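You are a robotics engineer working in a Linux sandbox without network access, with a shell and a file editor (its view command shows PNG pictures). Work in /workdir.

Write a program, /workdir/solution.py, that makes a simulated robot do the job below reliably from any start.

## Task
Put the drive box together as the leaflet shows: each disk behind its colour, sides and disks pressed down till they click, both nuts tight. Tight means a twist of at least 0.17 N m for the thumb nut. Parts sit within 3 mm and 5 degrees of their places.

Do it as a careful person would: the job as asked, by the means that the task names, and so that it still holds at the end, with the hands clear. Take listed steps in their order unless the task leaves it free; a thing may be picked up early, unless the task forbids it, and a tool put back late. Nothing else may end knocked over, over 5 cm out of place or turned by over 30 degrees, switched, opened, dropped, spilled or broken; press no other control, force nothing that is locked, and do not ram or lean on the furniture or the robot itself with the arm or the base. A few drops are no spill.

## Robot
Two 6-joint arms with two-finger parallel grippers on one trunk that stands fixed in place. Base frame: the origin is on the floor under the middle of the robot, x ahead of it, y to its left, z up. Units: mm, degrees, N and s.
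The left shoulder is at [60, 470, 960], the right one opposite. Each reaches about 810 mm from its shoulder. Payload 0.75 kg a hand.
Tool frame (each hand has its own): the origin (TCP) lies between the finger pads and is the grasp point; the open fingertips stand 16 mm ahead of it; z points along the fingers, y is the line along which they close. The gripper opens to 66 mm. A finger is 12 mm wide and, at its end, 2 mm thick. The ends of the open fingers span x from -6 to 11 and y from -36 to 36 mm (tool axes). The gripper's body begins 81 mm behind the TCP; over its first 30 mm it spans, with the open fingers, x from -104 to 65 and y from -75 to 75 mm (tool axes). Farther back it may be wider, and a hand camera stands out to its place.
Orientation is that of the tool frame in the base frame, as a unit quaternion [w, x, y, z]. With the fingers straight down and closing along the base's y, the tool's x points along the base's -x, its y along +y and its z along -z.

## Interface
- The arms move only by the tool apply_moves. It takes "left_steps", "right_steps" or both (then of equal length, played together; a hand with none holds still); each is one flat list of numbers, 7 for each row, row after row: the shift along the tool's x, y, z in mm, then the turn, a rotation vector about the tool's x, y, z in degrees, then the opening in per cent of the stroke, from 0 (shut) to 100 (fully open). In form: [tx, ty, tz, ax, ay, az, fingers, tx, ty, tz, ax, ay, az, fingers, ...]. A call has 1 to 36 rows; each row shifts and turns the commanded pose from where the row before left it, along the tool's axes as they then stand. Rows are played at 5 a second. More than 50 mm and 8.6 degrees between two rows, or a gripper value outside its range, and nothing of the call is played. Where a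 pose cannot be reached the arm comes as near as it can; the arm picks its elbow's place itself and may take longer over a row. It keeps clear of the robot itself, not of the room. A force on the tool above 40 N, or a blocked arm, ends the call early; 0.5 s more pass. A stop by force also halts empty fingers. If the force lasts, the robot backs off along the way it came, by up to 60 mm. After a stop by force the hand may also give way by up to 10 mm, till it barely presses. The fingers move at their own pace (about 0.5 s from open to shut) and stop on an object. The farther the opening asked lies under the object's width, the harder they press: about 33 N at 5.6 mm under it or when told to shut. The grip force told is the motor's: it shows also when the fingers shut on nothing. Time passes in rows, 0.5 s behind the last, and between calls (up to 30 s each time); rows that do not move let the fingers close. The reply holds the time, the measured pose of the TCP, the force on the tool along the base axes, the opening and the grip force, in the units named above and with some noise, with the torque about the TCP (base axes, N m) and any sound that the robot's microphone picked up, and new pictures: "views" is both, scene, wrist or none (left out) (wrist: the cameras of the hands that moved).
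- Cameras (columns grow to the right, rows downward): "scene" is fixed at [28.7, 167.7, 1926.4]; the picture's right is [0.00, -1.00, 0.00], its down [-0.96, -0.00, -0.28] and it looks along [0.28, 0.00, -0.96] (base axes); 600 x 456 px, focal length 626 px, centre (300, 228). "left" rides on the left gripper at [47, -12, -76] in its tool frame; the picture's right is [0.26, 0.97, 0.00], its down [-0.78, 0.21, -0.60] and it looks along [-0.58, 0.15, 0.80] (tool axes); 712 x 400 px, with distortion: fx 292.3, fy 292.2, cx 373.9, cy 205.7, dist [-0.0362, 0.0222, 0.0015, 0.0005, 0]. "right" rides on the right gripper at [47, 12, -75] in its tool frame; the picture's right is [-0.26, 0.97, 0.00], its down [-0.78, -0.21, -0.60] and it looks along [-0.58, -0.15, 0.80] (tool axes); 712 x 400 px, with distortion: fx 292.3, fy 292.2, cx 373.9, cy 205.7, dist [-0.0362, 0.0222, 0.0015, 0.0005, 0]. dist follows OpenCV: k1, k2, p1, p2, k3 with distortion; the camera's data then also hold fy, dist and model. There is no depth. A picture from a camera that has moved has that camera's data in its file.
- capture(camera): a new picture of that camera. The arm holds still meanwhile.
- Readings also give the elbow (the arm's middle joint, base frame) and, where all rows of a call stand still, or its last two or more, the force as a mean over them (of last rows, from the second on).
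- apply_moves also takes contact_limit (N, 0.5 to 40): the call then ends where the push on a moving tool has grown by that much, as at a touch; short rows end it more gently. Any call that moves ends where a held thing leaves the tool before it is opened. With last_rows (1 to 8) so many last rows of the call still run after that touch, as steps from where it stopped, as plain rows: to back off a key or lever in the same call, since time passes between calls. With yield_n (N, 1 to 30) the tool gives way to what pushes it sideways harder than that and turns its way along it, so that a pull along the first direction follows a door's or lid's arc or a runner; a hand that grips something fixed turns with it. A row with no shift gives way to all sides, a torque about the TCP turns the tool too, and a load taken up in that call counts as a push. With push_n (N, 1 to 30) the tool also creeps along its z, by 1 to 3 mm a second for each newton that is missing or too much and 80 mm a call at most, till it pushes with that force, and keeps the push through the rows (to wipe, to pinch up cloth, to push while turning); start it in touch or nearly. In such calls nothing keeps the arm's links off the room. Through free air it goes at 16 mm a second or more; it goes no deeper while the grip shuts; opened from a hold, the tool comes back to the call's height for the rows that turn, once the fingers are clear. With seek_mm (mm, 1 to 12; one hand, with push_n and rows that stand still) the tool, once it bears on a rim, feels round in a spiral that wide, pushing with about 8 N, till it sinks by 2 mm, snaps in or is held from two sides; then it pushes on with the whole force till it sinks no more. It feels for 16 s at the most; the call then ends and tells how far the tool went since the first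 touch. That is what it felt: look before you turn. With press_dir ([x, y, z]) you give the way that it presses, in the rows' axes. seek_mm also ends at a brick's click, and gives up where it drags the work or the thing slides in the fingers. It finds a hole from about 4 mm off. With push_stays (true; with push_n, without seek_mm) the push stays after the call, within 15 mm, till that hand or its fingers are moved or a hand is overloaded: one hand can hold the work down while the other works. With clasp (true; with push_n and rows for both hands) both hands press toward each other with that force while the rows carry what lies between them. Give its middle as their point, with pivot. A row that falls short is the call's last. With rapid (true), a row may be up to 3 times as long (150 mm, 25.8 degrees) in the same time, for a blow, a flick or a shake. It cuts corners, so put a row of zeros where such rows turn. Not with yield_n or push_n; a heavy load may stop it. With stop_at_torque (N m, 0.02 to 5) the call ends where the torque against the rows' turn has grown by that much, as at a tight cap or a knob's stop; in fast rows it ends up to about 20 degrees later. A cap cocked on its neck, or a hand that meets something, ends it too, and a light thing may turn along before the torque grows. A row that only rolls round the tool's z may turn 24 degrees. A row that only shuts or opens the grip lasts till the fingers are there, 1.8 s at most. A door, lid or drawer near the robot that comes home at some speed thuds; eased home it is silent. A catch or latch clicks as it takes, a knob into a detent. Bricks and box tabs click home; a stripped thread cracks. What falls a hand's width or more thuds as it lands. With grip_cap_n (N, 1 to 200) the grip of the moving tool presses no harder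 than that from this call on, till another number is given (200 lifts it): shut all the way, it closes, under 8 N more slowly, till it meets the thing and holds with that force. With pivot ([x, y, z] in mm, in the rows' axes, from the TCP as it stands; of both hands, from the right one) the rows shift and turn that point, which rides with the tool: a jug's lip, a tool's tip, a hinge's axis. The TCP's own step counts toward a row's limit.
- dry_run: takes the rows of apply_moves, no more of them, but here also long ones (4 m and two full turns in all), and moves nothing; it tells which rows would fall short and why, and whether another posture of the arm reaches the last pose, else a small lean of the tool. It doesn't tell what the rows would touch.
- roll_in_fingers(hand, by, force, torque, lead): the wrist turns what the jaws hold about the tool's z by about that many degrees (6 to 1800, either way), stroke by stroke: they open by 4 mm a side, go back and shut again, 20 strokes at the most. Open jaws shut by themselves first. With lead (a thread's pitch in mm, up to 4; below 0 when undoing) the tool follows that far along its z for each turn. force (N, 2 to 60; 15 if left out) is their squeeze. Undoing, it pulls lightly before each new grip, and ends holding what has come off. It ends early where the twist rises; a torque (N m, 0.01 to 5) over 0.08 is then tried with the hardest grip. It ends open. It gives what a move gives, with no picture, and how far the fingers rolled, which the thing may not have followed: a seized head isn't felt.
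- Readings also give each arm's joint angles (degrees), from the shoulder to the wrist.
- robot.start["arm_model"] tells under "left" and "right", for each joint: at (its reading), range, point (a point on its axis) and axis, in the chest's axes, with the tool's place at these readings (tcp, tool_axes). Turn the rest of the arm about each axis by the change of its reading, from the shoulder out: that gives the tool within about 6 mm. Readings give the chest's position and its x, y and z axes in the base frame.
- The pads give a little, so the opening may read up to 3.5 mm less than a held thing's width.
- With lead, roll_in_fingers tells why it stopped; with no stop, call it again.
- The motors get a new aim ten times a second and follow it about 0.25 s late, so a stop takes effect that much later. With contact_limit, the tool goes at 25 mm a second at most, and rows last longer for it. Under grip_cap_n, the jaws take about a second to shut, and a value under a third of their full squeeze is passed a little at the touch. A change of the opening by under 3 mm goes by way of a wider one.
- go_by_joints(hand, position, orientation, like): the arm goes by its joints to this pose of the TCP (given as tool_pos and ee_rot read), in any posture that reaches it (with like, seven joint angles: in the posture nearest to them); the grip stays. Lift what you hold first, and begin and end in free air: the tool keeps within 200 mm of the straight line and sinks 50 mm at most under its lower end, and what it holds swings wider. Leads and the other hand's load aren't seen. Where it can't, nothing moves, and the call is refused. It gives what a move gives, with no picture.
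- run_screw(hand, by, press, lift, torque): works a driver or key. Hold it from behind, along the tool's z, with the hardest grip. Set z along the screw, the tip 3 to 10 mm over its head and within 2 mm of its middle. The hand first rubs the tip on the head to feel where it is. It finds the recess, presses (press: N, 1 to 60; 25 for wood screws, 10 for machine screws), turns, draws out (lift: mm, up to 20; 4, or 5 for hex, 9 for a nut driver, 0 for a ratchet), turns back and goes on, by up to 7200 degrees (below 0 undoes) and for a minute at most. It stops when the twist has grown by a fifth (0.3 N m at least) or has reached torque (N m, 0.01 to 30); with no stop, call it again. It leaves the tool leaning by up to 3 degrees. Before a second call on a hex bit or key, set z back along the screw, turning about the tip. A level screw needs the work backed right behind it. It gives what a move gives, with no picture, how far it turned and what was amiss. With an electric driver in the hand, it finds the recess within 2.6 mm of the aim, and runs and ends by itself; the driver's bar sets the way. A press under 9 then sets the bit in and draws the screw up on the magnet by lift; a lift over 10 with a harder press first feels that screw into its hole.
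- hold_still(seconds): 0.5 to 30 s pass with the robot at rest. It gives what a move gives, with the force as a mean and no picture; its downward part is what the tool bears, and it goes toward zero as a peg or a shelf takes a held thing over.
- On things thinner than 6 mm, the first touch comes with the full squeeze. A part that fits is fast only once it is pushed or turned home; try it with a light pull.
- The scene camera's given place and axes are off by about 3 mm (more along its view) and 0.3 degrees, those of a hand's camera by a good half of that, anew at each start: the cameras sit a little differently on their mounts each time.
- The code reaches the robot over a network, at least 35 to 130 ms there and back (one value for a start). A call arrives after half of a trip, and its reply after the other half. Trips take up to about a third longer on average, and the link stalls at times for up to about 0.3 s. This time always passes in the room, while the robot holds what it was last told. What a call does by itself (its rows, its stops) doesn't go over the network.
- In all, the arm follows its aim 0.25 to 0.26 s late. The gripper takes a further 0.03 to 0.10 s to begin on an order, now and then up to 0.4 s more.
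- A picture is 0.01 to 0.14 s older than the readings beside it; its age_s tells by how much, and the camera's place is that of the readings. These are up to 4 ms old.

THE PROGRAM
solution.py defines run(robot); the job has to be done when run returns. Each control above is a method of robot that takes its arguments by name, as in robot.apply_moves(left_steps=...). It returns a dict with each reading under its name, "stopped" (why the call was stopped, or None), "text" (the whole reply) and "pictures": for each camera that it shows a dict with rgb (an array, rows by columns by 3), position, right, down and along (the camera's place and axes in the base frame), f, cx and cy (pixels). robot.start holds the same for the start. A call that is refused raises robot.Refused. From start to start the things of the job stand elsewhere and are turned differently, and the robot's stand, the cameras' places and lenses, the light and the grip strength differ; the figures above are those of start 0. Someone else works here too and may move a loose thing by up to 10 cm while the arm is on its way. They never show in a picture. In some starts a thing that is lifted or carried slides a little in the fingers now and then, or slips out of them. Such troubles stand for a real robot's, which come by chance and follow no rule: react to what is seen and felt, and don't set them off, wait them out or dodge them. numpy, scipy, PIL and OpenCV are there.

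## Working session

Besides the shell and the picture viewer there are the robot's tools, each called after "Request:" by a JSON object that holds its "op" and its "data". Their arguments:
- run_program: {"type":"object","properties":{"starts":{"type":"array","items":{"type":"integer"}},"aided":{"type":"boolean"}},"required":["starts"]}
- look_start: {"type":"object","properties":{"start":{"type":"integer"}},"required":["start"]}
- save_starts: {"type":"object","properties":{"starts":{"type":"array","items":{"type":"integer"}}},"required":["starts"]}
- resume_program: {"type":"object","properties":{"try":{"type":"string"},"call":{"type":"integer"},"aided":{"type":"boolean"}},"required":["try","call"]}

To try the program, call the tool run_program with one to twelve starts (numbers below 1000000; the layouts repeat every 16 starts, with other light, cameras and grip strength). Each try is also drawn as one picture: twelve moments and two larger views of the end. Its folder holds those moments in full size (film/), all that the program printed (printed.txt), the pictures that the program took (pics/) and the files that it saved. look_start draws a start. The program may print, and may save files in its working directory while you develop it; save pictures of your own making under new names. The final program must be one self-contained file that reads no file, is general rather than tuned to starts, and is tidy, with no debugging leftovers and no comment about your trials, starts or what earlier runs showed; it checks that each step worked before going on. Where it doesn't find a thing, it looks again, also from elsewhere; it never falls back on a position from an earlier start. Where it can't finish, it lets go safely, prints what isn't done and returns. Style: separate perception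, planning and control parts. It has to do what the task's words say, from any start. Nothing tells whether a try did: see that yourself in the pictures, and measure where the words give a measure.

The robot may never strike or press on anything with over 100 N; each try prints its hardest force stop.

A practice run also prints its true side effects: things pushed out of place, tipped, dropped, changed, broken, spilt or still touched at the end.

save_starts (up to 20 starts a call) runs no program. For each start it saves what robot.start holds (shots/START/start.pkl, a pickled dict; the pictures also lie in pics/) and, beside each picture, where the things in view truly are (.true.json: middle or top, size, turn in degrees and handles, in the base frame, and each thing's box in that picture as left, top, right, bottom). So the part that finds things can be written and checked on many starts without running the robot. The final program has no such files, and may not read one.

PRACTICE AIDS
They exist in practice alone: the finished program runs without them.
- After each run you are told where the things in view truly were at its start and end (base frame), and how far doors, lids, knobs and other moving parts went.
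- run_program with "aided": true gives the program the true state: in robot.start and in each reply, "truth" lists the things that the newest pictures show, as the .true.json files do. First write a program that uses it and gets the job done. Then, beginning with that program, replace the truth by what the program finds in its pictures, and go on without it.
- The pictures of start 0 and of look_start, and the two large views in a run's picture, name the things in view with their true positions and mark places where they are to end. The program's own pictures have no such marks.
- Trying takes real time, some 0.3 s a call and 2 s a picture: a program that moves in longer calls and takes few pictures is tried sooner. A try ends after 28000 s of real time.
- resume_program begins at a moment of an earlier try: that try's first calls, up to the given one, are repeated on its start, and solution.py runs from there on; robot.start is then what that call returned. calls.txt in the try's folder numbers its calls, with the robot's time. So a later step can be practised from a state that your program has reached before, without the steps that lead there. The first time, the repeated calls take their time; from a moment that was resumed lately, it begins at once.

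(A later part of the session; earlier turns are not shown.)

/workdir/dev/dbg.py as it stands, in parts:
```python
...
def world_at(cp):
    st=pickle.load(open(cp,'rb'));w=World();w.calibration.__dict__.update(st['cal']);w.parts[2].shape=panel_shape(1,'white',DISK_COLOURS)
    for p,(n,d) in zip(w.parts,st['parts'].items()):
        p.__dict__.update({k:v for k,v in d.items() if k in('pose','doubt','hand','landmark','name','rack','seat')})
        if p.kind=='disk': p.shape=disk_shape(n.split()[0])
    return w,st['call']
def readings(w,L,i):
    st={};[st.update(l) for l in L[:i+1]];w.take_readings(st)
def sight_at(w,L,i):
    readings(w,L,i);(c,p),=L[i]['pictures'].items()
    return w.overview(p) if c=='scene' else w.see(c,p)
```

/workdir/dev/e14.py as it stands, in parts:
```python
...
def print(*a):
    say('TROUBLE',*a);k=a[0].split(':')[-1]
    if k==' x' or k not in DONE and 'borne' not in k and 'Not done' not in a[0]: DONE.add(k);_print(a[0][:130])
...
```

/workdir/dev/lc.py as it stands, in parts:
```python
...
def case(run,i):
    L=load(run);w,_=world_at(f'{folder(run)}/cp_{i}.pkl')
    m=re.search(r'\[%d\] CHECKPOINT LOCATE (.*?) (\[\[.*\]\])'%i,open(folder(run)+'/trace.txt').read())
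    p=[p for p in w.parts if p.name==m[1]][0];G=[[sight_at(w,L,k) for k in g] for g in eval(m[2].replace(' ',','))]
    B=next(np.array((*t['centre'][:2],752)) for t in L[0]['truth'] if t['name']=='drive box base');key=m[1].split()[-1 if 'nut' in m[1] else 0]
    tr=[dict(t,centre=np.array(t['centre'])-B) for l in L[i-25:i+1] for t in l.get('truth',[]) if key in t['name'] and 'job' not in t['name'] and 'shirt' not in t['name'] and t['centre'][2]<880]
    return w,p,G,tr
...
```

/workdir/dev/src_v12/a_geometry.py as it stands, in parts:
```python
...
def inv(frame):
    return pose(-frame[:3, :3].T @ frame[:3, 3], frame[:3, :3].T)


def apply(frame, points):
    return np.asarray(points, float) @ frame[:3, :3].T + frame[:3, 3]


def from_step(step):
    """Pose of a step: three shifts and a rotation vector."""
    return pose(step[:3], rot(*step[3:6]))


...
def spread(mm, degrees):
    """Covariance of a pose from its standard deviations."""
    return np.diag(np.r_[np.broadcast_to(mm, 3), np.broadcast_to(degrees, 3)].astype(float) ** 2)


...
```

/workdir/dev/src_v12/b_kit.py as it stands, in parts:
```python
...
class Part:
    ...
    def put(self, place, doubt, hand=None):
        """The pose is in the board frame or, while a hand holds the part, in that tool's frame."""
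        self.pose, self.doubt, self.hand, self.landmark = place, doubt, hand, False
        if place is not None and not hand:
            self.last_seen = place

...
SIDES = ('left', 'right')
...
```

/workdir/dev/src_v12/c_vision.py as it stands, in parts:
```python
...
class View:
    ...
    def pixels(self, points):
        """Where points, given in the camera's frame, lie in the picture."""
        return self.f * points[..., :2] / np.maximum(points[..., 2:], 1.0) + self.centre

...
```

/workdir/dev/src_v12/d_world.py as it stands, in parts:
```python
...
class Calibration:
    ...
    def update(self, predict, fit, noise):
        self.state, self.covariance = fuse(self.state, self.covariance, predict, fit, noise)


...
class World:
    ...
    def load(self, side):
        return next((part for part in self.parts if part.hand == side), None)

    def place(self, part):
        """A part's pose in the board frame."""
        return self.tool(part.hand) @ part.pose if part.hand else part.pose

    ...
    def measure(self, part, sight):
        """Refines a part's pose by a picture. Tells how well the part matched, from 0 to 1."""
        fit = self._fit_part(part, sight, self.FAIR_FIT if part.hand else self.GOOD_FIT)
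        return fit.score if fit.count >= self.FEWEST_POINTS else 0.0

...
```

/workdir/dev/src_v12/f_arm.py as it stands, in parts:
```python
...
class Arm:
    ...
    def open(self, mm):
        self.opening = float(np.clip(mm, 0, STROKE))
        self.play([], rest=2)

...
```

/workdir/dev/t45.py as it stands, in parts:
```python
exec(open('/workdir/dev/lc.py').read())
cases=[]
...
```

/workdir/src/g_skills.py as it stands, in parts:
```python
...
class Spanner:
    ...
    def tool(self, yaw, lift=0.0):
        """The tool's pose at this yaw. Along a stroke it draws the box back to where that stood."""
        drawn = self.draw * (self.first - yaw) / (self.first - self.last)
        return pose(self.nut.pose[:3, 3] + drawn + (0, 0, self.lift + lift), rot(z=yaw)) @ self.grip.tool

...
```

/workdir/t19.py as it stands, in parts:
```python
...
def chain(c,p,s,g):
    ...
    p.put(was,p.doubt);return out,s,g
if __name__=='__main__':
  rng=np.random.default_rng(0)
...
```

Request:
{"op": "run_program", "data": {"starts": [752,753,754,755,756,757,758,759,760,761,762,763]}}

```text
start 752: the program ran to its end; ended at 1363 s after 743 calls; force stops 0; side effects: none; picture: runs/052_start752/film.png
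truly, at the start (base frame, mm): backplane board middle [300.0, 225.0, 764.0], turned -90.0 degrees; fan cassette middle [380.0, -61.0, 802.0], turned -90.0 degrees; dust filter middle [380.0, -1.0, 802.0], turned -90.0 degrees; controller card middle [380.0, 53.0, 802.0], turned -90.0 degrees; drive box lid middle [415.0, 505.0, 762.0], turned 0.0 degrees; front side panel middle [415.0, 427.0, 807.0], turned 0.0 degrees; rear side panel middle [415.0, 378.0, 807.0], turned 0.0 degrees; red disk drive middle [500.0, -19.0, 805.0], turned -90.0 degrees; yellow disk drive middle [500.0, 65.0, 805.0], turned -90.0 degrees; green disk drive middle [500.0, -61.0, 805.0], turned -90.0 degrees; blue disk drive middle [500.0, 23.0, 805.0], turned -90.0 degrees; thumb nut middle [310.0, 68.0, 760.0], turned -86.0 degrees; thumb nut middle [290.0, -20.0, 760.0], turned -90.0 degrees; drive box base middle [420.0, 225.0, 821.0], turned -90.0 degrees; blue job board middle [405.0, 225.0, 762.0], turned -90.0 degrees; drive box leaflet middle [706.0, 116.0, 873.0], turned -85.0 degrees
truly, at the end (base frame, mm): drive box lid middle [420.0, 224.0, 887.0], turned -90.0 degrees; front side panel middle [385.0, 225.0, 821.0], turned -90.0 degrees; thumb nut middle [420.0, 125.0, 887.0], turned -108.0 degrees; thumb nut middle [420.0, 325.0, 887.0], turned -82.0 degrees; drive box base middle [420.0, 225.0, 821.0], turned -90.0 degrees; blue job board middle [405.0, 225.0, 762.0], turned -90.0 degrees
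The left nut has borne a twist read as 0.29 N m.
The right nut has borne a twist read as 0.36 N m.
The drive box is put together.

start 753: the program ran to its end; ended at 1406 s after 733 calls; force stops 0; side effects: none; picture: runs/052_start753/film.png
truly, at the start (base frame, mm): backplane board middle [300.0, 125.0, 764.0], turned -90.0 degrees; fan cassette middle [380.0, -161.0, 802.0], turned -90.0 degrees; dust filter middle [380.0, -101.0, 802.0], turned -90.0 degrees; controller card middle [380.0, -47.0, 802.0], turned -90.0 degrees; drive box lid middle [498.0, 421.0, 762.0], turned 14.0 degrees; front side panel middle [415.0, 327.0, 807.0], turned 0.0 degrees; rear side panel middle [415.0, 278.0, 807.0], turned 0.0 degrees; red disk drive middle [500.0, -119.0, 805.0], turned -90.0 degrees; yellow disk drive middle [500.0, -35.0, 805.0], turned -90.0 degrees; green disk drive middle [500.0, -161.0, 805.0], turned -90.0 degrees; blue disk drive middle [500.0, -77.0, 805.0], turned -90.0 degrees; thumb nut middle [290.0, -50.0, 760.0], turned -90.0 degrees; thumb nut middle [290.0, -120.0, 760.0], turned -90.0 degrees; drive box base middle [420.0, 125.0, 821.0], turned -90.0 degrees; blue job board middle [405.0, 125.0, 762.0], turned -90.0 degrees; blue staff t-shirt middle [627.0, -365.0, 784.0], its own corners (two of the hem, then the upper outer ends) [[533.0, -373.0, 743.0], [637.0, -347.0, 742.0], [546.0, -494.0, 752.0], [558.0, -306.0, 741.0]], the middle of its top edge [737.0, -397.0, 745.0], 12% lying open
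truly, at the end (base frame, mm): fan cassette middle [420.0, 49.0, 824.0], turned -90.0 degrees; drive box lid middle [419.0, 125.0, 887.0], turned -90.0 degrees; front side panel middle [385.0, 125.0, 821.0], turned -90.0 degrees; rear side panel middle [455.0, 125.0, 821.0], turned -90.0 degrees; thumb nut middle [420.0, 225.0, 887.0], turned -94.0 degrees; thumb nut middle [420.0, 25.0, 887.0], turned -111.0 degrees; blue staff t-shirt middle [627.0, -365.0, 784.0], its own corners (two of the hem, then the upper outer ends) [[533.0, -373.0, 743.0], [637.0, -347.0, 742.0], [546.0, -494.0, 752.0], [558.0, -306.0, 741.0]], the middle of its top edge [737.0, -397.0, 745.0], 12% lying open
The left nut has borne a twist read as 0.29 N m.
The right nut has borne a twist read as 0.29 N m.
The drive box is put together.

start 754: the program ran to its end; ended at 1572 s after 826 calls; force stops 0; side effects: none; picture: runs/052_start754/film.png
truly, at the start (base frame, mm): backplane board middle [350.0, 125.0, 764.0], turned -90.0 degrees; fan cassette middle [430.0, -161.0, 802.0], turned -90.0 degrees; dust filter middle [430.0, -101.0, 802.0], turned -90.0 degrees; controller card middle [430.0, -47.0, 802.0], turned -90.0 degrees; drive box lid middle [524.0, 484.0, 761.0], turned -105.0 degrees; front side panel middle [465.0, 327.0, 807.0], turned 0.0 degrees; rear side panel middle [465.0, 278.0, 807.0], turned 0.0 degrees; red disk drive middle [550.0, -119.0, 805.0], turned -90.0 degrees; yellow disk drive middle [550.0, -35.0, 805.0], turned -90.0 degrees; green disk drive middle [550.0, -161.0, 805.0], turned -90.0 degrees; blue disk drive middle [550.0, -77.0, 805.0], turned -90.0 degrees; thumb nut middle [332.0, -61.0, 760.0], turned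 -56.0 degrees; thumb nut middle [333.0, -134.0, 760.0], turned 150.0 degrees; drive box base middle [470.0, 125.0, 821.0], turned -90.0 degrees; blue job board middle [455.0, 125.0, 762.0], turned -90.0 degrees
truly, at the end (base frame, mm): drive box lid middle [468.0, 124.0, 887.0], turned 90.0 degrees; front side panel middle [434.0, 124.0, 821.0], turned -90.0 degrees; thumb nut middle [468.0, 224.0, 887.0], turned -50.0 degrees; thumb nut middle [469.0, 24.0, 887.0], turned 104.0 degrees
front panel, try 1: the left arm was stopped: stopped in row 10 (left hand): the held thing left the tool; the commanded pose is now the measured one
yellow disk, try 1: the right arm was stopped: stopped in row 10 (right hand): the held thing left the tool; the commanded pose is now the measured one
The left nut has borne a twist read as 0.29 N m.
The right nut has borne a twist read as 0.31 N m.
The drive box is put together.

start 755: the program ran to its end; ended at 1481 s after 801 calls; force stops 0; side effects: none; picture: runs/052_start755/film.png
truly, at the start (base frame, mm): backplane board middle [350.0, 125.0, 764.0], turned -90.0 degrees; fan cassette middle [430.0, -161.0, 802.0], turned -90.0 degrees; dust filter middle [430.0, -101.0, 802.0], turned -90.0 degrees; controller card middle [430.0, -47.0, 802.0], turned -90.0 degrees; drive box lid middle [444.0, 458.0, 762.0], turned 30.0 degrees; front side panel middle [465.0, 327.0, 807.0], turned 0.0 degrees; rear side panel middle [465.0, 278.0, 807.0], turned 0.0 degrees; red disk drive middle [550.0, -119.0, 805.0], turned -90.0 degrees; yellow disk drive middle [550.0, -35.0, 805.0], turned -90.0 degrees; green disk drive middle [550.0, -161.0, 805.0], turned -90.0 degrees; blue disk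 drive middle [550.0, -77.0, 805.0], turned -90.0 degrees; thumb nut middle [340.0, -50.0, 760.0], turned -90.0 degrees; thumb nut middle [340.0, -120.0, 760.0], turned -90.0 degrees; drive box base middle [470.0, 125.0, 821.0], turned -90.0 degrees; blue job board middle [455.0, 125.0, 762.0], turned -90.0 degrees
truly, at the end (base frame, mm): drive box lid middle [467.0, 122.0, 887.0], turned -90.0 degrees; front side panel middle [432.0, 123.0, 821.0], turned -90.0 degrees; thumb nut middle [468.0, 223.0, 887.0], turned -111.0 degrees; thumb nut middle [467.0, 23.0, 887.0], turned -120.0 degrees
The left nut has borne a twist read as 0.30 N m.
The right nut has borne a twist read as 0.31 N m.
The drive box is put together.

start 756: the program ran to its end; ended at 1478 s after 822 calls; force stops 0; side effects: none; picture: runs/052_start756/film.png
truly, at the start (base frame, mm): backplane board middle [350.0, 125.0, 764.0], turned -90.0 degrees; fan cassette middle [430.0, -161.0, 802.0], turned -90.0 degrees; dust filter middle [430.0, -101.0, 802.0], turned -90.0 degrees; controller card middle [430.0, -47.0, 802.0], turned -90.0 degrees; drive box lid middle [455.0, 495.0, 760.0], turned -77.0 degrees; front side panel middle [465.0, 327.0, 807.0], turned 0.0 degrees; rear side panel middle [465.0, 278.0, 807.0], turned 0.0 degrees; red disk drive middle [550.0, -119.0, 805.0], turned -90.0 degrees; yellow disk drive middle [550.0, -35.0, 805.0], turned -90.0 degrees; green disk drive middle [550.0, -161.0, 805.0], turned -90.0 degrees; blue disk drive middle [550.0, -77.0, 805.0], turned -90.0 degrees; thumb nut middle [340.0, -50.0, 760.0], turned -90.0 degrees; thumb nut middle [340.0, -120.0, 760.0], turned -90.0 degrees; drive box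 base middle [470.0, 125.0, 821.0], turned -90.0 degrees; blue job board middle [455.0, 125.0, 762.0], turned -90.0 degrees
truly, at the end (base frame, mm): drive box lid middle [467.0, 123.0, 887.0], turned -90.0 degrees; front side panel middle [432.0, 123.0, 821.0], turned -90.0 degrees; thumb nut middle [468.0, 223.0, 887.0], turned -90.0 degrees; thumb nut middle [467.0, 23.0, 887.0], turned -117.0 degrees
The left nut has borne a twist read as 0.30 N m.
The right nut has borne a twist read as 0.28 N m.
The drive box is put together.

start 757: the program ran to its end; ended at 1631 s after 962 calls; force stops 0; side effects: none; picture: runs/052_start757/film.png
truly, at the start (base frame, mm): backplane board middle [400.0, 125.0, 764.0], turned -90.0 degrees; fan cassette middle [480.0, -161.0, 802.0], turned -90.0 degrees; dust filter middle [480.0, -101.0, 802.0], turned -90.0 degrees; controller card middle [480.0, -47.0, 802.0], turned -90.0 degrees; drive box lid middle [536.0, 484.0, 761.0], turned 57.0 degrees; front side panel middle [515.0, 327.0, 807.0], turned 0.0 degrees; rear side panel middle [515.0, 278.0, 807.0], turned 0.0 degrees; red disk drive middle [600.0, -119.0, 805.0], turned -90.0 degrees; yellow disk drive middle [600.0, -35.0, 805.0], turned -90.0 degrees; green disk drive middle [600.0, -161.0, 805.0], turned -90.0 degrees; blue disk drive middle [600.0, -77.0, 805.0], turned -90.0 degrees; thumb nut middle [390.0, -50.0, 760.0], turned -90.0 degrees; thumb nut middle [406.0, -117.0, 760.0], turned -175.0 degrees; drive box base middle [520.0, 125.0, 821.0], turned -90.0 degrees; blue job board middle [505.0, 125.0, 762.0], turned -90.0 degrees
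truly, at the end (base frame, mm): fan cassette middle [519.0, 46.0, 824.0], turned -89.0 degrees; drive box lid middle [517.0, 123.0, 887.0], turned -89.0 degrees; front side panel middle [482.0, 121.0, 821.0], turned -89.0 degrees; thumb nut middle [515.0, 222.0, 887.0], turned -87.0 degrees; thumb nut middle [520.0, 22.0, 887.0], turned 121.0 degrees
The left nut has borne a twist read as 0.29 N m.
The right nut has borne a twist read as 0.29 N m.
The drive box is put together.

start 758: the program ran to its end; ended at 1438 s after 776 calls; force stops 0; side effects: none; picture: runs/052_start758/film.png
truly, at the start (base frame, mm): backplane board middle [300.0, 125.0, 764.0], turned -90.0 degrees; fan cassette middle [380.0, -161.0, 802.0], turned -90.0 degrees; dust filter middle [380.0, -101.0, 802.0], turned -90.0 degrees; controller card middle [380.0, -47.0, 802.0], turned -90.0 degrees; drive box lid middle [419.0, 505.0, 759.0], turned -56.0 degrees; front side panel middle [415.0, 327.0, 807.0], turned 0.0 degrees; rear side panel middle [415.0, 278.0, 807.0], turned 0.0 degrees; red disk drive middle [500.0, -119.0, 805.0], turned -90.0 degrees; yellow disk drive middle [500.0, -35.0, 805.0], turned -90.0 degrees; green disk drive middle [500.0, -161.0, 805.0], turned -90.0 degrees; blue disk drive middle [500.0, -77.0, 805.0], turned -90.0 degrees; thumb nut middle [310.0, -65.0, 760.0], turned -179.0 degrees; thumb nut middle [312.0, -109.0, 760.0], turned -88.0 degrees; drive box base middle [420.0, 125.0, 821.0], turned -90.0 degrees; blue job board middle [405.0, 125.0, 762.0], turned -90.0 degrees; drive box leaflet middle [711.0, 28.0, 873.0], turned -84.0 degrees
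truly, at the end (base frame, mm): fan cassette middle [420.0, 49.0, 824.0], turned -90.0 degrees; controller card middle [420.0, 72.0, 824.0], turned -90.0 degrees; drive box lid middle [420.0, 124.0, 887.0], turned -90.0 degrees; front side panel middle [385.0, 125.0, 821.0], turned -90.0 degrees; rear side panel middle [455.0, 125.0, 821.0], turned -90.0 degrees; thumb nut middle [419.0, 25.0, 887.0], turned 140.0 degrees; thumb nut middle [420.0, 225.0, 887.0], turned -121.0 degrees; blue staff t-shirt middle [627.0, -366.0, 784.0], its own corners (two of the hem, then the upper outer ends) [[533.0, -373.0, 743.0], [637.0, -347.0, 742.0], [546.0, -494.0, 752.0], [558.0, -306.0, 741.0]], the middle of its top edge [737.0, -397.0, 745.0], 12% lying open
The left nut has borne a twist read as 0.28 N m.
The right nut has borne a twist read as 0.29 N m.
The drive box is put together.

start 759: the program ran to its end; ended at 1428 s after 808 calls; force stops 0; side effects: none; picture: runs/052_start759/film.png
truly, at the start (base frame, mm): backplane board middle [350.0, 125.0, 764.0], turned -90.0 degrees; fan cassette middle [430.0, -161.0, 802.0], turned -90.0 degrees; dust filter middle [430.0, -101.0, 802.0], turned -90.0 degrees; controller card middle [430.0, -47.0, 802.0], turned -90.0 degrees; drive box lid middle [440.0, 428.0, 762.0], turned 5.0 degrees; front side panel middle [465.0, 327.0, 807.0], turned 0.0 degrees; rear side panel middle [465.0, 278.0, 807.0], turned 0.0 degrees; red disk drive middle [550.0, -119.0, 805.0], turned -90.0 degrees; yellow disk drive middle [550.0, -35.0, 805.0], turned -90.0 degrees; green disk drive middle [550.0, -161.0, 805.0], turned -90.0 degrees; blue disk drive middle [550.0, -77.0, 805.0], turned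 -90.0 degrees; thumb nut middle [352.0, -43.0, 760.0], turned 175.0 degrees; thumb nut middle [340.0, -120.0, 760.0], turned -90.0 degrees; drive box base middle [470.0, 125.0, 821.0], turned -90.0 degrees; blue job board middle [455.0, 125.0, 762.0], turned -90.0 degrees
truly, at the end (base frame, mm): drive box lid middle [469.0, 123.0, 887.0], turned -90.0 degrees; front side panel middle [433.0, 124.0, 821.0], turned -90.0 degrees; thumb nut middle [469.0, 224.0, 887.0], turned 115.0 degrees; thumb nut middle [467.0, 24.0, 887.0], turned -165.0 degrees
The left nut has borne a twist read as 0.30 N m.
The right nut has borne a twist read as 0.24 N m.
The drive box is put together.

start 760: the program ran to its end; ended at 1570 s after 858 calls; force stops 0; side effects: none; picture: runs/052_start760/film.png
truly, at the start (base frame, mm): backplane board middle [400.0, 175.0, 764.0], turned -90.0 degrees; fan cassette middle [480.0, -111.0, 802.0], turned -90.0 degrees; dust filter middle [480.0, -51.0, 802.0], turned -90.0 degrees; controller card middle [480.0, 3.0, 802.0], turned -90.0 degrees; drive box lid middle [522.0, 543.0, 760.0], turned -75.0 degrees; front side panel middle [515.0, 377.0, 807.0], turned 0.0 degrees; rear side panel middle [515.0, 328.0, 807.0], turned 0.0 degrees; red disk drive middle [600.0, -69.0, 805.0], turned -90.0 degrees; yellow disk drive middle [600.0, 15.0, 805.0], turned -90.0 degrees; green disk drive middle [600.0, -111.0, 805.0], turned -90.0 degrees; blue disk drive middle [600.0, -27.0, 805.0], turned -90.0 degrees; thumb nut middle [390.0, 0.0, 760.0], turned -90.0 degrees; thumb nut middle [383.0, -84.0, 760.0], turned 17.0 degrees; drive box base middle [520.0, 175.0, 821.0], turned -90.0 degrees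; blue job board middle [505.0, 175.0, 762.0], turned -90.0 degrees
truly, at the end (base frame, mm): fan cassette middle [519.0, 97.0, 824.0], turned -90.0 degrees; drive box lid middle [519.0, 173.0, 887.0], turned -90.0 degrees; front side panel middle [483.0, 173.0, 821.0], turned -90.0 degrees; rear side panel middle [553.0, 174.0, 821.0], turned -90.0 degrees; thumb nut middle [518.0, 273.0, 887.0], turned -107.0 degrees; thumb nut middle [519.0, 73.0, 887.0], turned 36.0 degrees
The left nut has borne a twist read as 0.29 N m.
The right nut has borne a twist read as 0.28 N m.
The drive box is put together.

start 761: the program ran to its end; ended at 846 s after 482 calls; force stops 1, the hardest at 43 N; side effects: none; picture: runs/052_start761/film.png
truly, at the start (base frame, mm): backplane board middle [350.0, 175.0, 764.0], turned -90.0 degrees; fan cassette middle [430.0, -111.0, 802.0], turned -90.0 degrees; dust filter middle [430.0, -51.0, 802.0], turned -90.0 degrees; controller card middle [430.0, 3.0, 802.0], turned -90.0 degrees; drive box lid middle [434.0, 545.0, 759.0], turned -20.0 degrees; front side panel middle [465.0, 377.0, 807.0], turned 0.0 degrees; rear side panel middle [465.0, 328.0, 807.0], turned 0.0 degrees; red disk drive middle [550.0, -69.0, 805.0], turned -90.0 degrees; yellow disk drive middle [550.0, 15.0, 805.0], turned -90.0 degrees; green disk drive middle [550.0, -111.0, 805.0], turned -90.0 degrees; blue disk drive middle [550.0, -27.0, 805.0], turned -90.0 degrees; thumb nut middle [340.0, 0.0, 760.0], turned -90.0 degrees; thumb nut middle [354.0, -66.0, 760.0], turned 29.0 degrees; drive box base middle [470.0, 175.0, 821.0], turned -90.0 degrees; blue job board middle [455.0, 175.0, 762.0], turned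 -90.0 degrees; drive box leaflet middle [747.0, 146.0, 873.0], turned -91.0 degrees
truly, at the end (base frame, mm): backplane board middle [471.0, 182.0, 770.0], turned -90.0 degrees; fan cassette middle [430.0, -111.0, 802.0], turned -90.0 degrees; dust filter middle [430.0, -51.0, 802.0], turned -90.0 degrees; controller card middle [430.0, 2.0, 802.0], turned -90.0 degrees; drive box lid middle [434.0, 545.0, 759.0], turned -20.0 degrees; front side panel middle [435.0, 175.0, 821.0], turned -90.0 degrees; rear side panel middle [506.0, 175.0, 821.0], turned -90.0 degrees; red disk drive middle [471.0, 229.0, 822.0], turned -90.0 degrees; yellow disk drive middle [471.0, 203.0, 822.0], turned -90.0 degrees; green disk drive middle [471.0, 177.0, 822.0], turned -90.0 degrees; blue disk drive middle [471.0, 150.0, 827.0], turned 90.0 degrees; thumb nut middle [340.0, 0.0, 760.0], turned -90.0 degrees; thumb nut middle [354.0, -66.0, 760.0], turned 29.0 degrees
blue disk, try 1: the right arm was stopped: stopped in row 11 (right hand): the held thing left the tool; the commanded pose is now the measured one
blue disk, try 2: the blue disk stays 4 mm over its seat
blue disk, try 3: the blue disk stays 4 mm over its seat
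blue disk, try 4: the blue disk stays 4 mm over its seat
blue disk, try 5: the blue disk stays 4 mm over its seat
blue disk, try 6: the blue disk stays 4 mm over its seat
blue disk, try 7: the left arm was stopped: stopped in row 5 (left hand): the force on the tool passed its limit at 43 N (the readings are from after the stop); the commanded pose is now the measured one
blue disk, try 8: the blue disk stays 4 mm over its seat
Stopped: the blue disk could not be put in.
Not done: blue disk, controller, filter, fan, lid, left nut, right nut

start 762: the program ran to its end; ended at 1493 s after 834 calls; force stops 0; side effects: none; picture: runs/052_start762/film.png
truly, at the start (base frame, mm): backplane board middle [350.0, 125.0, 764.0], turned -90.0 degrees; fan cassette middle [430.0, -161.0, 802.0], turned -90.0 degrees; dust filter middle [430.0, -101.0, 802.0], turned -90.0 degrees; controller card middle [430.0, -47.0, 802.0], turned -90.0 degrees; drive box lid middle [482.0, 490.0, 760.0], turned -127.0 degrees; front side panel middle [465.0, 327.0, 807.0], turned 0.0 degrees; rear side panel middle [465.0, 278.0, 807.0], turned 0.0 degrees; red disk drive middle [550.0, -119.0, 805.0], turned -90.0 degrees; yellow disk drive middle [550.0, -35.0, 805.0], turned -90.0 degrees; green disk drive middle [550.0, -161.0, 805.0], turned -90.0 degrees; blue disk drive middle [550.0, -77.0, 805.0], turned -90.0 degrees; thumb nut middle [340.0, -50.0, 760.0], turned -90.0 degrees; thumb nut middle [324.0, -134.0, 760.0], turned 146.0 degrees; drive box base middle [470.0, 125.0, 821.0], turned -90.0 degrees; blue job board middle [455.0, 125.0, 762.0], turned -90.0 degrees; drive box leaflet middle [760.0, 110.0, 873.0], turned -96.0 degrees
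truly, at the end (base frame, mm): drive box lid middle [469.0, 123.0, 887.0], turned 90.0 degrees; front side panel middle [434.0, 123.0, 821.0], turned -90.0 degrees; thumb nut middle [468.0, 224.0, 887.0], turned -93.0 degrees; thumb nut middle [469.0, 24.0, 887.0], turned 151.0 degrees
The left nut has borne a twist read as 0.28 N m.
The right nut has borne a twist read as 0.29 N m.
The drive box is put together.

start 763: the program ran to its end; ended at 1441 s after 789 calls; force stops 0; side effects: none; picture: runs/052_start763/film.png
truly, at the start (base frame, mm): backplane board middle [250.0, 125.0, 764.0], turned -90.0 degrees; fan cassette middle [330.0, -161.0, 802.0], turned -90.0 degrees; dust filter middle [330.0, -101.0, 802.0], turned -90.0 degrees; controller card middle [330.0, -47.0, 802.0], turned -90.0 degrees; drive box lid middle [301.0, 470.0, 762.0], turned -9.0 degrees; front side panel middle [365.0, 327.0, 807.0], turned 0.0 degrees; rear side panel middle [365.0, 278.0, 807.0], turned 0.0 degrees; red disk drive middle [450.0, -119.0, 805.0], turned -90.0 degrees; yellow disk drive middle [450.0, -35.0, 805.0], turned -90.0 degrees; green disk drive middle [450.0, -161.0, 805.0], turned -90.0 degrees; blue disk drive middle [450.0, -77.0, 805.0], turned -90.0 degrees; thumb nut middle [249.0, -66.0, 760.0], turned 61.0 degrees; thumb nut middle [240.0, -120.0, 760.0], turned -90.0 degrees; drive box base middle [370.0, 125.0, 821.0], turned -90.0 degrees; blue job board middle [355.0, 125.0, 762.0], turned -90.0 degrees; drive box leaflet middle [657.0, 76.0, 873.0], turned -94.0 degrees
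truly, at the end (base frame, mm): drive box lid middle [370.0, 125.0, 887.0], turned -90.0 degrees; front side panel middle [335.0, 125.0, 821.0], turned -90.0 degrees; thumb nut middle [370.0, 225.0, 887.0], turned 38.0 degrees; thumb nut middle [370.0, 25.0, 887.0], turned -72.0 degrees; blue staff t-shirt middle [577.0, -365.0, 784.0], its own corners (two of the hem, then the upper outer ends) [[483.0, -373.0, 743.0], [587.0, -347.0, 742.0], [496.0, -494.0, 752.0], [508.0, -306.0, 741.0]], the middle of its top edge [687.0, -397.0, 745.0], 12% lying open
The left nut has borne a twist read as 0.29 N m.
The right nut has borne a twist read as 0.28 N m.
The drive box is put together.
```

```bash
cd /workdir; grep -n "def disk_shape" -A10 src/b_kit.py; grep -n "def backplane_shape" -A6 src/b_kit.py; awk '{print $1,$2,$4}' runs/052_start761/calls.txt | awk 'NR>1 && $2-t>12{print "gap before",$0} {t=$2}'; ls runs/052_start761/pics | grep png | tail -62 | tr '\n' ' '; grep -c capture runs/052_start761/calls.txt; sed -n '/    def taking(/,/    def first_grip/p' src/e_plan.py
```

```text
103:def disk_shape(colour):
104-    return Shape([block(35, 4.8, (6, 92.1), 'aluminium'), block(35, 4.85, (92.1, DISK_HEIGHT), colour)])
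105-
106-
107-def controller_shape():
108-    plugs = [block((s * 7.7, s * 24), (-9.1, -1), (87.3, CARD_HEIGHT), 'shiny') for s in (-1, 1)]
109-    return Shape([block(35, 1, (0, CARD_HEIGHT), 'purple'), *plugs])
110-
111-
112-def filter_shape():
113-    return Shape([block(34.85, 3.1, (0, CARD_HEIGHT), 'teal'), block(28, 3.15, (7.5, 92.3), 'mesh')])
86:def backplane_shape():
87-    solids = [block(28, 58, (0, 2), 'circuit'), block((-7, 19), (-55, -45), (2, 7.8), 'cream')]
88-    for y in BAYS:
89-        solids += trough(-4, y - 8, (22.9, 4), (21.3, 2.2), (2, 8.3), 'black')
90-    return Shape(solids)
91-
92-
gap before 329 585.2 apply_moves
127_right.png 132_left.png 147_right.png 148_left.png 150_right.png 151_left.png 161_left.png 163_right.png 169_left.png 173_right.png 186_right.png 187_left.png 197_right.png 198_left.png 201_right.png 202_left.png 217_left.png 219_right.png 226_left.png 236_right.png 237_left.png 239_right.png 240_left.png 273_left.png 275_right.png 279_right.png 291_right.png 292_left.png 300_right.png 301_left.png 303_right.png 304_left.png 319_left.png 321_right.png 327_right.png 337_right.png 341_right.png 344_right.png 346_right.png 348_right.png 351_right.png 353_right.png 355_right.png 360_right.png 362_right.png 364_right.png 369_left.png 371_left.png 373_left.png 379_right.png 390_right.png 391_left.png 400_right.png 401_left.png 403_right.png 404_left.png 442_left.png 458_left.png 474_left.png 490_left.png 505_left.png 520_left.png 87
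    def taking(self, side, part, grip):
        """The pose of a part, or of its likeness, at which a hand can take it by this grip; None if it can't."""
        for place in self.likenesses(side, part):
            tool = place @ grip.tool
            if (apply(tool, HAND.corners)[:, 2].min() > NUT_HEIGHT + 4
                    and self.can_work(side, part, tool, grip.width + grip.room, (0, grip.lift))
                    and self.can_work(side, part, tool, grip.width, (0,))
                    and self.can_work(side, part, tool @ STAND_OFF, STROKE, (0,))):
                return place
        return None

    def can_take(self, side, part, grip):
        return self.taking(side, part, grip) is not None

    def strain(self, side, part, grip):
        """A cost for taking a part with a stretched arm, which moves less exactly; infinite if it can't be taken."""
        place = self.taking(side, part, grip)
        if place is None:
            return np.inf
        return 2 * max(EASY_ELBOW - self.calibration.joints(side, place @ grip.tool)[2], 0)

    def drop(self, side, part, tool, width, leeway=0):
        """How far over its seat a hand with this pose on the part has to let go of it; infinite if it can't.
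        `leeway` eases the margins, for a grip that has come out a little off the plan."""
        hover = part.rim + HOVER - 2 * leeway
        for height in range(0, LARGEST_DROP + 2 * leeway + 1, 2):
            if self.can_work(side, part, part.seat @ tool, width + NARROW_GAP, (height, hover), leeway):
                return height
        return np.inf

    def placing_grips(self, side, part):
        """The grips by which this hand can put a part in, each with its cost, the best first."""
        costs = [(grip.cost + 5 * self.drop(side, part, grip.tool, grip.width), grip) for grip in top_grips(part)]
        return cheapest_first(costs)

    def passing_grips(self, part):
        """The grips from which the right hand can pass a part on to be put in, each with its cost."""
        if part.slotted:
            return cheapest_first((4 * abs(grip.pitch - 85) + grip.pad[2], grip) for grip in edge_grips(part))
        return self.leading_to(self.placing_grips('left', part), 'right', part)

    @staticmethod
    def leading_to(options, side, part):
        """The odd grips of this hand that leave room for the best of the other hand's options."""
        odd = [(1500 + grip.cost, grip) for grip in odd_grips(side, part)]
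        return [option for _, best in options[:1] for option in beside(best.tool, odd)]

    def taking_over(self, side, part):
        """Lists of (cost, grip) by which this hand may take a part over. The first leads straight to the part's seat;
        with the others, this hand only holds the part while the other one takes a better grip."""
        if side == 'left':
            yield self.placing_grips(side, part)
            yield [(1000 + grip.cost, grip) for grip in top_grips(part)
                   if part.slotted and grip.pitch <= 0 < grip.pad[0]]
            yield self.leading_to(self.passing_grips(part), side, part)
        else:
            yield self.passing_grips(part)
            yield self.leading_to(self.placing_grips('left', part), side, part)
        yield [(2000 + grip.cost, grip) for grip in odd_grips(side, part)]

    def handover(self, part):
        """The grip by which the other hand is to take a held part over, and the part's pose for that."""
        for options in self.taking_over(OTHER[part.hand], part):
            for _, grip in beside(inv(part.pose), options)[:4]:
                place = self.meeting(part, grip)
                if place is not None:
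                    return grip, place
        raise Trouble(f'the {part.name} cannot be handed over')

    def first_grip(self, part):
```

```bash
cd /workdir; grep -n "def likenesses" -A14 src/e_plan.py; python3 - <<'E'
import cv2,numpy as np
d='/workdir/runs/052_start761/pics/'
ims=[]
for n in ('327_right','337_right','344_right','351_right','379_right','390_right'):
    im=cv2.imread(d+n+'.png')[::-1,::-1];im=((im/255.)**.7*255).astype(np.uint8).copy();cv2.putText(im,n,(3,18),0,.6,(0,255,255),2);ims.append(im)
cv2.imwrite('/workdir/pics/a.png',np.vstack([np.hstack(ims[k:k+2]) for k in (0,2,4)]))
E
```

```text
286:    def likenesses(self, side, part):
287-        """The poses in which a part would look just as it does, the handiest for this arm first."""
288-        place = part.pose[:3, 3]
289-        bearing = self.bearing(side, place)
290-        if part.kind == 'nut':
291-            x, y, z = part.pose[:3, 2]
292-            if abs(z) > 0.95:
293-                return [pose(place, rot(z=bearing + more) @ rot(y=180 * (z < 0)))
294-                        for more in (0, 25, -25, 50, -50, 90, -90)]
295-            lying = pose(place, rot(z=np.degrees(np.arctan2(y, x))) @ rot(y=tilt(part.pose)))
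296-            return [lying @ turn(z=quarter) for quarter in (0, 90, 180, 270)]
297-        if part.kind == 'lid':
298-            ways_round = part.pose, part.pose @ turn(z=180)
299-            return sorted(ways_round, key=lambda each: abs(wrap(heading(each) - 90 - bearing)))
300-        return [part.pose]
```

View /workdir/pics/a.png

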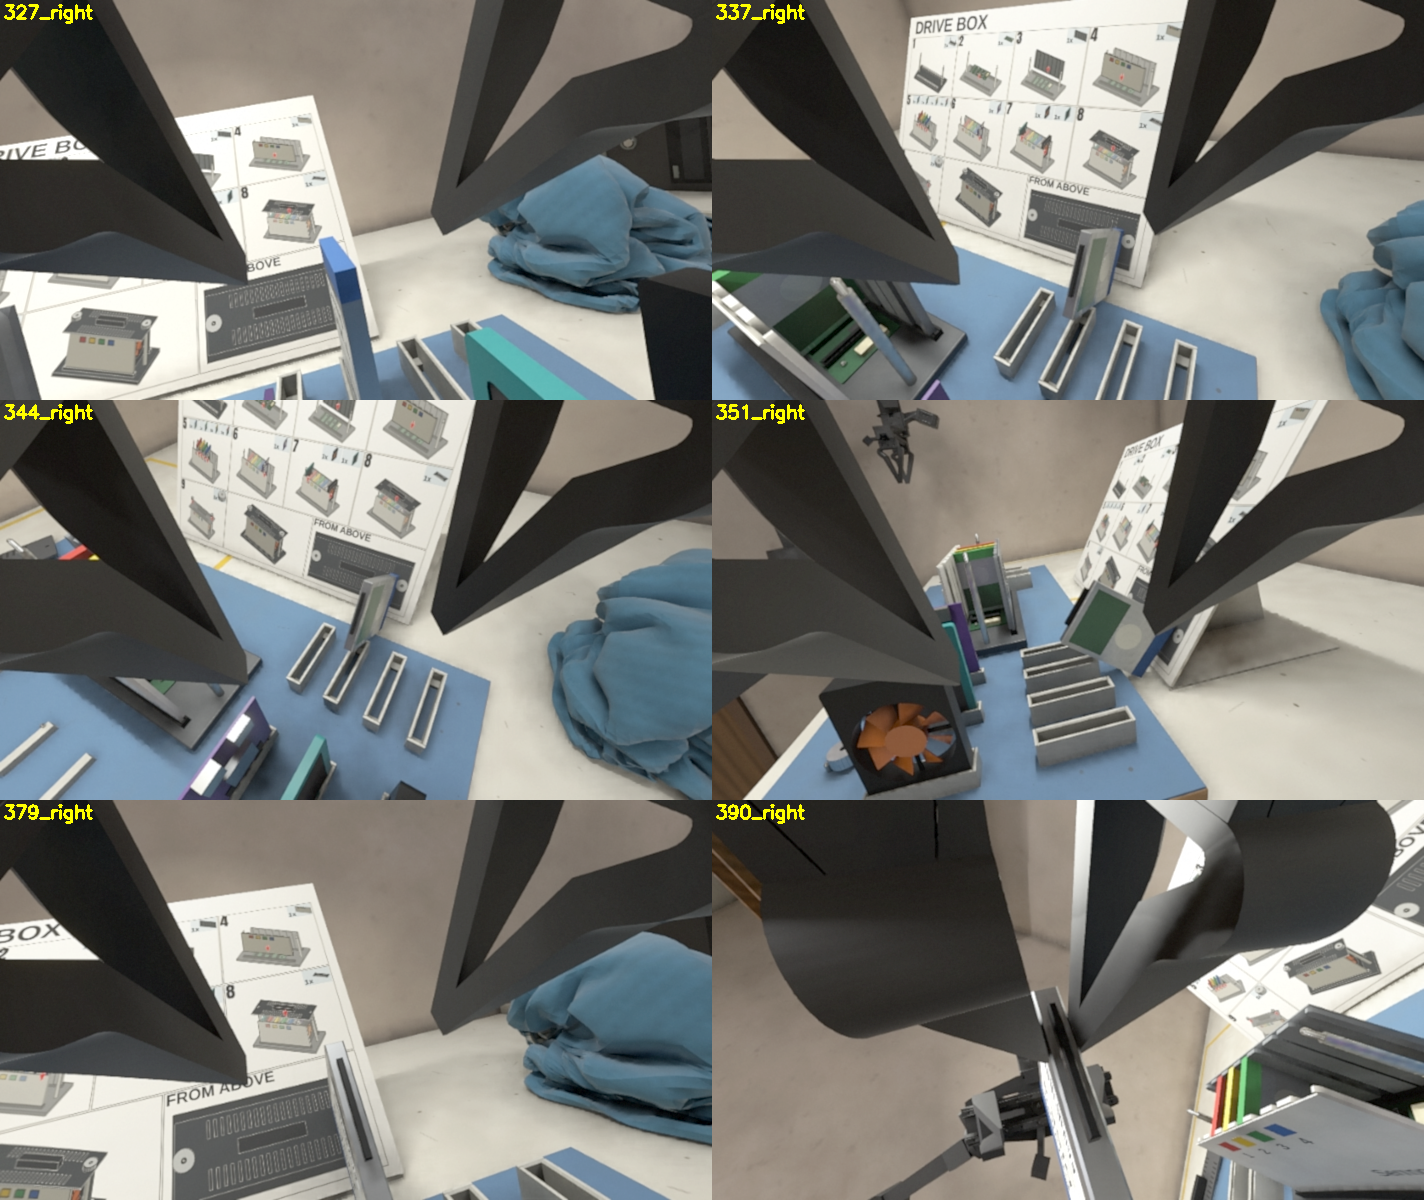

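```bash
cd /workdir; grep -n "def tones" -A6 src/c_vision.py; grep -n "def cast" -A4 src/c_vision.py; cat > dev/t50.py <<'E'
exec(open('/workdir/dev/lc.py').read())
def cases(pattern,locate_only=False):
    for f in sorted(glob.glob(f'/workdir/runs/{pattern}/trace.txt')):
        run=f.split('/')[-2];T=open(f).read();L=load(run);C=[(int(c.split('_')[-1][:-4]),c) for c in cps(run)]
        for m in re.finditer(r'\[(\d+)\] CHECKPOINT LOCATE (\w+ disk) (\[\[.*\]\])',T):
            n=re.compile(r'\[(\d+)\] measure %s \w \d+ ([\d.]+) \d+ step \[.*?\] off \[(.*?)\]'%m[2]).search(T,m.end())
            if not n or int(n[1])>int(m[1])+8 or f'CHECKPOINT {m[2]} in' not in T: continue
            w,p,G,tr=case(run,int(m[1]));p.put(p.seat@from_step([float(x) for x in n[3].split()]),spread(1,1))
            yield f'{run[-3:]}/{m[1]}',w,p,[g[0] for g in G]
        if locate_only: continue
        for n in re.finditer(r'\[(\d+)\] measure (\w+ disk) (\w) (\d+) ([\d.]+) \d+ step \[.*?\] off \[(.*?)\]',T):
            i=int(n[4]);st={};[st.update(l) for l in L[:i+1]]
            hand=[s for s in SIDES if 5<st[s+'_width']<11]
            if not hand or hand[0][0]==n[3] or i%3: continue
            w,_=world_at([c for k,c in C if k<=i][-1]);w2,_=world_at(C[-1][1]);p=[p for p in w.parts if p.name==n[2]][0];seat=[q for q in w2.parts if q.name==n[2]][0].seat
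            readings(w,L,i);p.put(inv(w.tool(hand[0]))@seat@from_step([float(x) for x in n[6].split()]),spread(2,1),hand[0]);s=sight_at(w,L,i);w.measure(p,s)
            yield f'{run[-3:]}h{i}',w,p,[s]
if __name__=='__main__':
  ims=[]
  for name,w,p,S in itertools.chain(cases('042_start61[67]',True),cases('037_start60[12]',True),cases('051_start720'),cases('051_start745')):
    for s in S:
        F=s.frame@w.place(p);eye=inv(F)[:3,3]-p.shape.middle;c=eye[1]/np.linalg.norm(eye)
        X,Z=np.meshgrid(np.arange(-40,40,.75),np.arange(110,-2,-.75))
        px=s.view.pixels(apply(F,np.stack([X,0*X+np.sign(c)*4.8,Z],-1))).astype(np.float32)
        im=((cv2.remap(np.asarray(s.view.rgb,np.uint8),px,None,cv2.INTER_LINEAR)[...,::-1]/255.)**.7*255).astype(np.uint8).copy();cv2.putText(im,f'{c:.2f}',(2,12),0,.45,(0,255,255),1);ims.append((c,im))
  ims=[im for c,im in sorted(ims,key=lambda e:e[0])];print(len(ims));ims+=[0*ims[0]]*(-len(ims)%12)
  cv2.imwrite('/workdir/pics/a.png',np.vstack([np.hstack(ims[k:k+12]) for k in range(0,len(ims),12)]))
E
python3 dev/t50.py
```

```text
12:def tones(rgb):
13-    """Brightness and two colour contrasts on a log scale, so that differences hardly depend on the light."""
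14-    return np.log(np.asarray(rgb, np.float32) + TONE_FLOOR) @ TONE_MIX.T
15-
16-
17-class View:
18-    """A picture without distortion, and the pose that its camera is read to have."""
70:def cast(view, bodies, pixels):
71-    """Depth and expected tones of the first solid behind each pixel. Bodies are (shape, pose in the camera)."""
72-    rays = view.rays(pixels)
73-    depth = np.full(len(rays), np.inf)
74-    colour = np.full((len(rays), 3), np.nan)
18
```

View /workdir/pics/a.png

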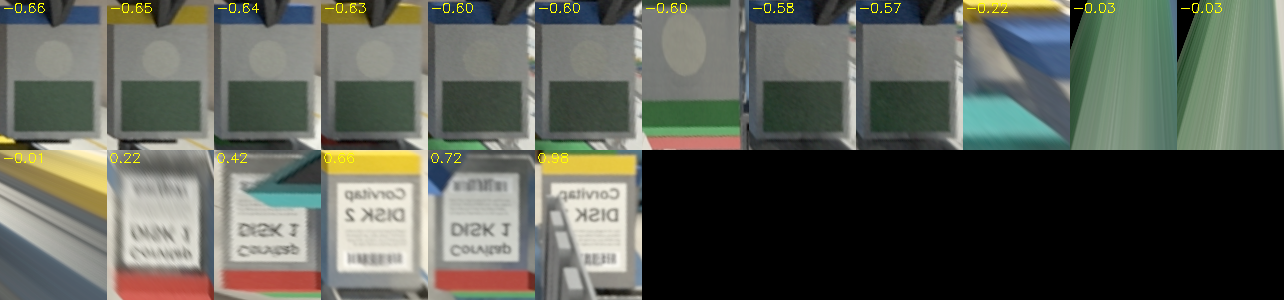

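```bash
cd /workdir; ls; ls dev; wc -l src/*.py solution.py; cmp solution.py dev/final_v12.py && echo same
```

```text
__pycache__
dev
pics
runs
shots
solution.py
src
start0
t1.py
t10.py
t11.py
t12.py
t13.py
t14.py
t15.py
t16.py
t17.py
t18.py
t19.py
t2.py
t20.py
t21.py
t22.py
t23.py
t24.py
t25.py
t26.py
t27.py
t28.py
t29.py
t3.py
t4.py
t5.py
t6.py
t7.py
t8.py
t9.py
P.pkl
aim.py
all.py
ba.py
cams005.pkl
dbg.py
e1.py
e10.py
e11.py
e12.py
e13.py
e14.py
e15.py
e16.py
e17.py
e18.py
e19.py
e2.py
e20.py
e3.py
e4.py
e5.py
e6.py
e7.py
e8.py
e9.py
ed.py
ent.py
exlib.py
fell.pkl
fell2.pkl
final.sh
final_v12.py
final_v9.py
full.py
kin.py
l2.sh
lag.pkl
lc.py
loc.py
mask.pkl
mk.sh
mock.py
moved.py
nut.py
nutstat.py
pmodel.py
rec.py
src_v1
src_v10
src_v11
src_v12
src_v2
src_v3
src_v4
src_v5
src_v6
src_v7
src_v8
sum.py
t30.py
t31.py
t32.py
t33.py
t34.py
t35.py
t36.py
t37.py
t38.py
t39.py
t40.py
t41.py
t42.py
t43.py
t44.py
t45.py
t46.py
t47.py
t48.py
t49.py
t50.py
tr.sh
tune.py
v.py
vf.py
vl.py
   156 src/a_geometry.py
   279 src/b_kit.py
   247 src/c_vision.py
   500 src/d_world.py
   530 src/e_plan.py
   176 src/f_arm.py
   590 src/g_skills.py
    61 src/h_job.py
  2535 solution.py
  5074 total
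same
```

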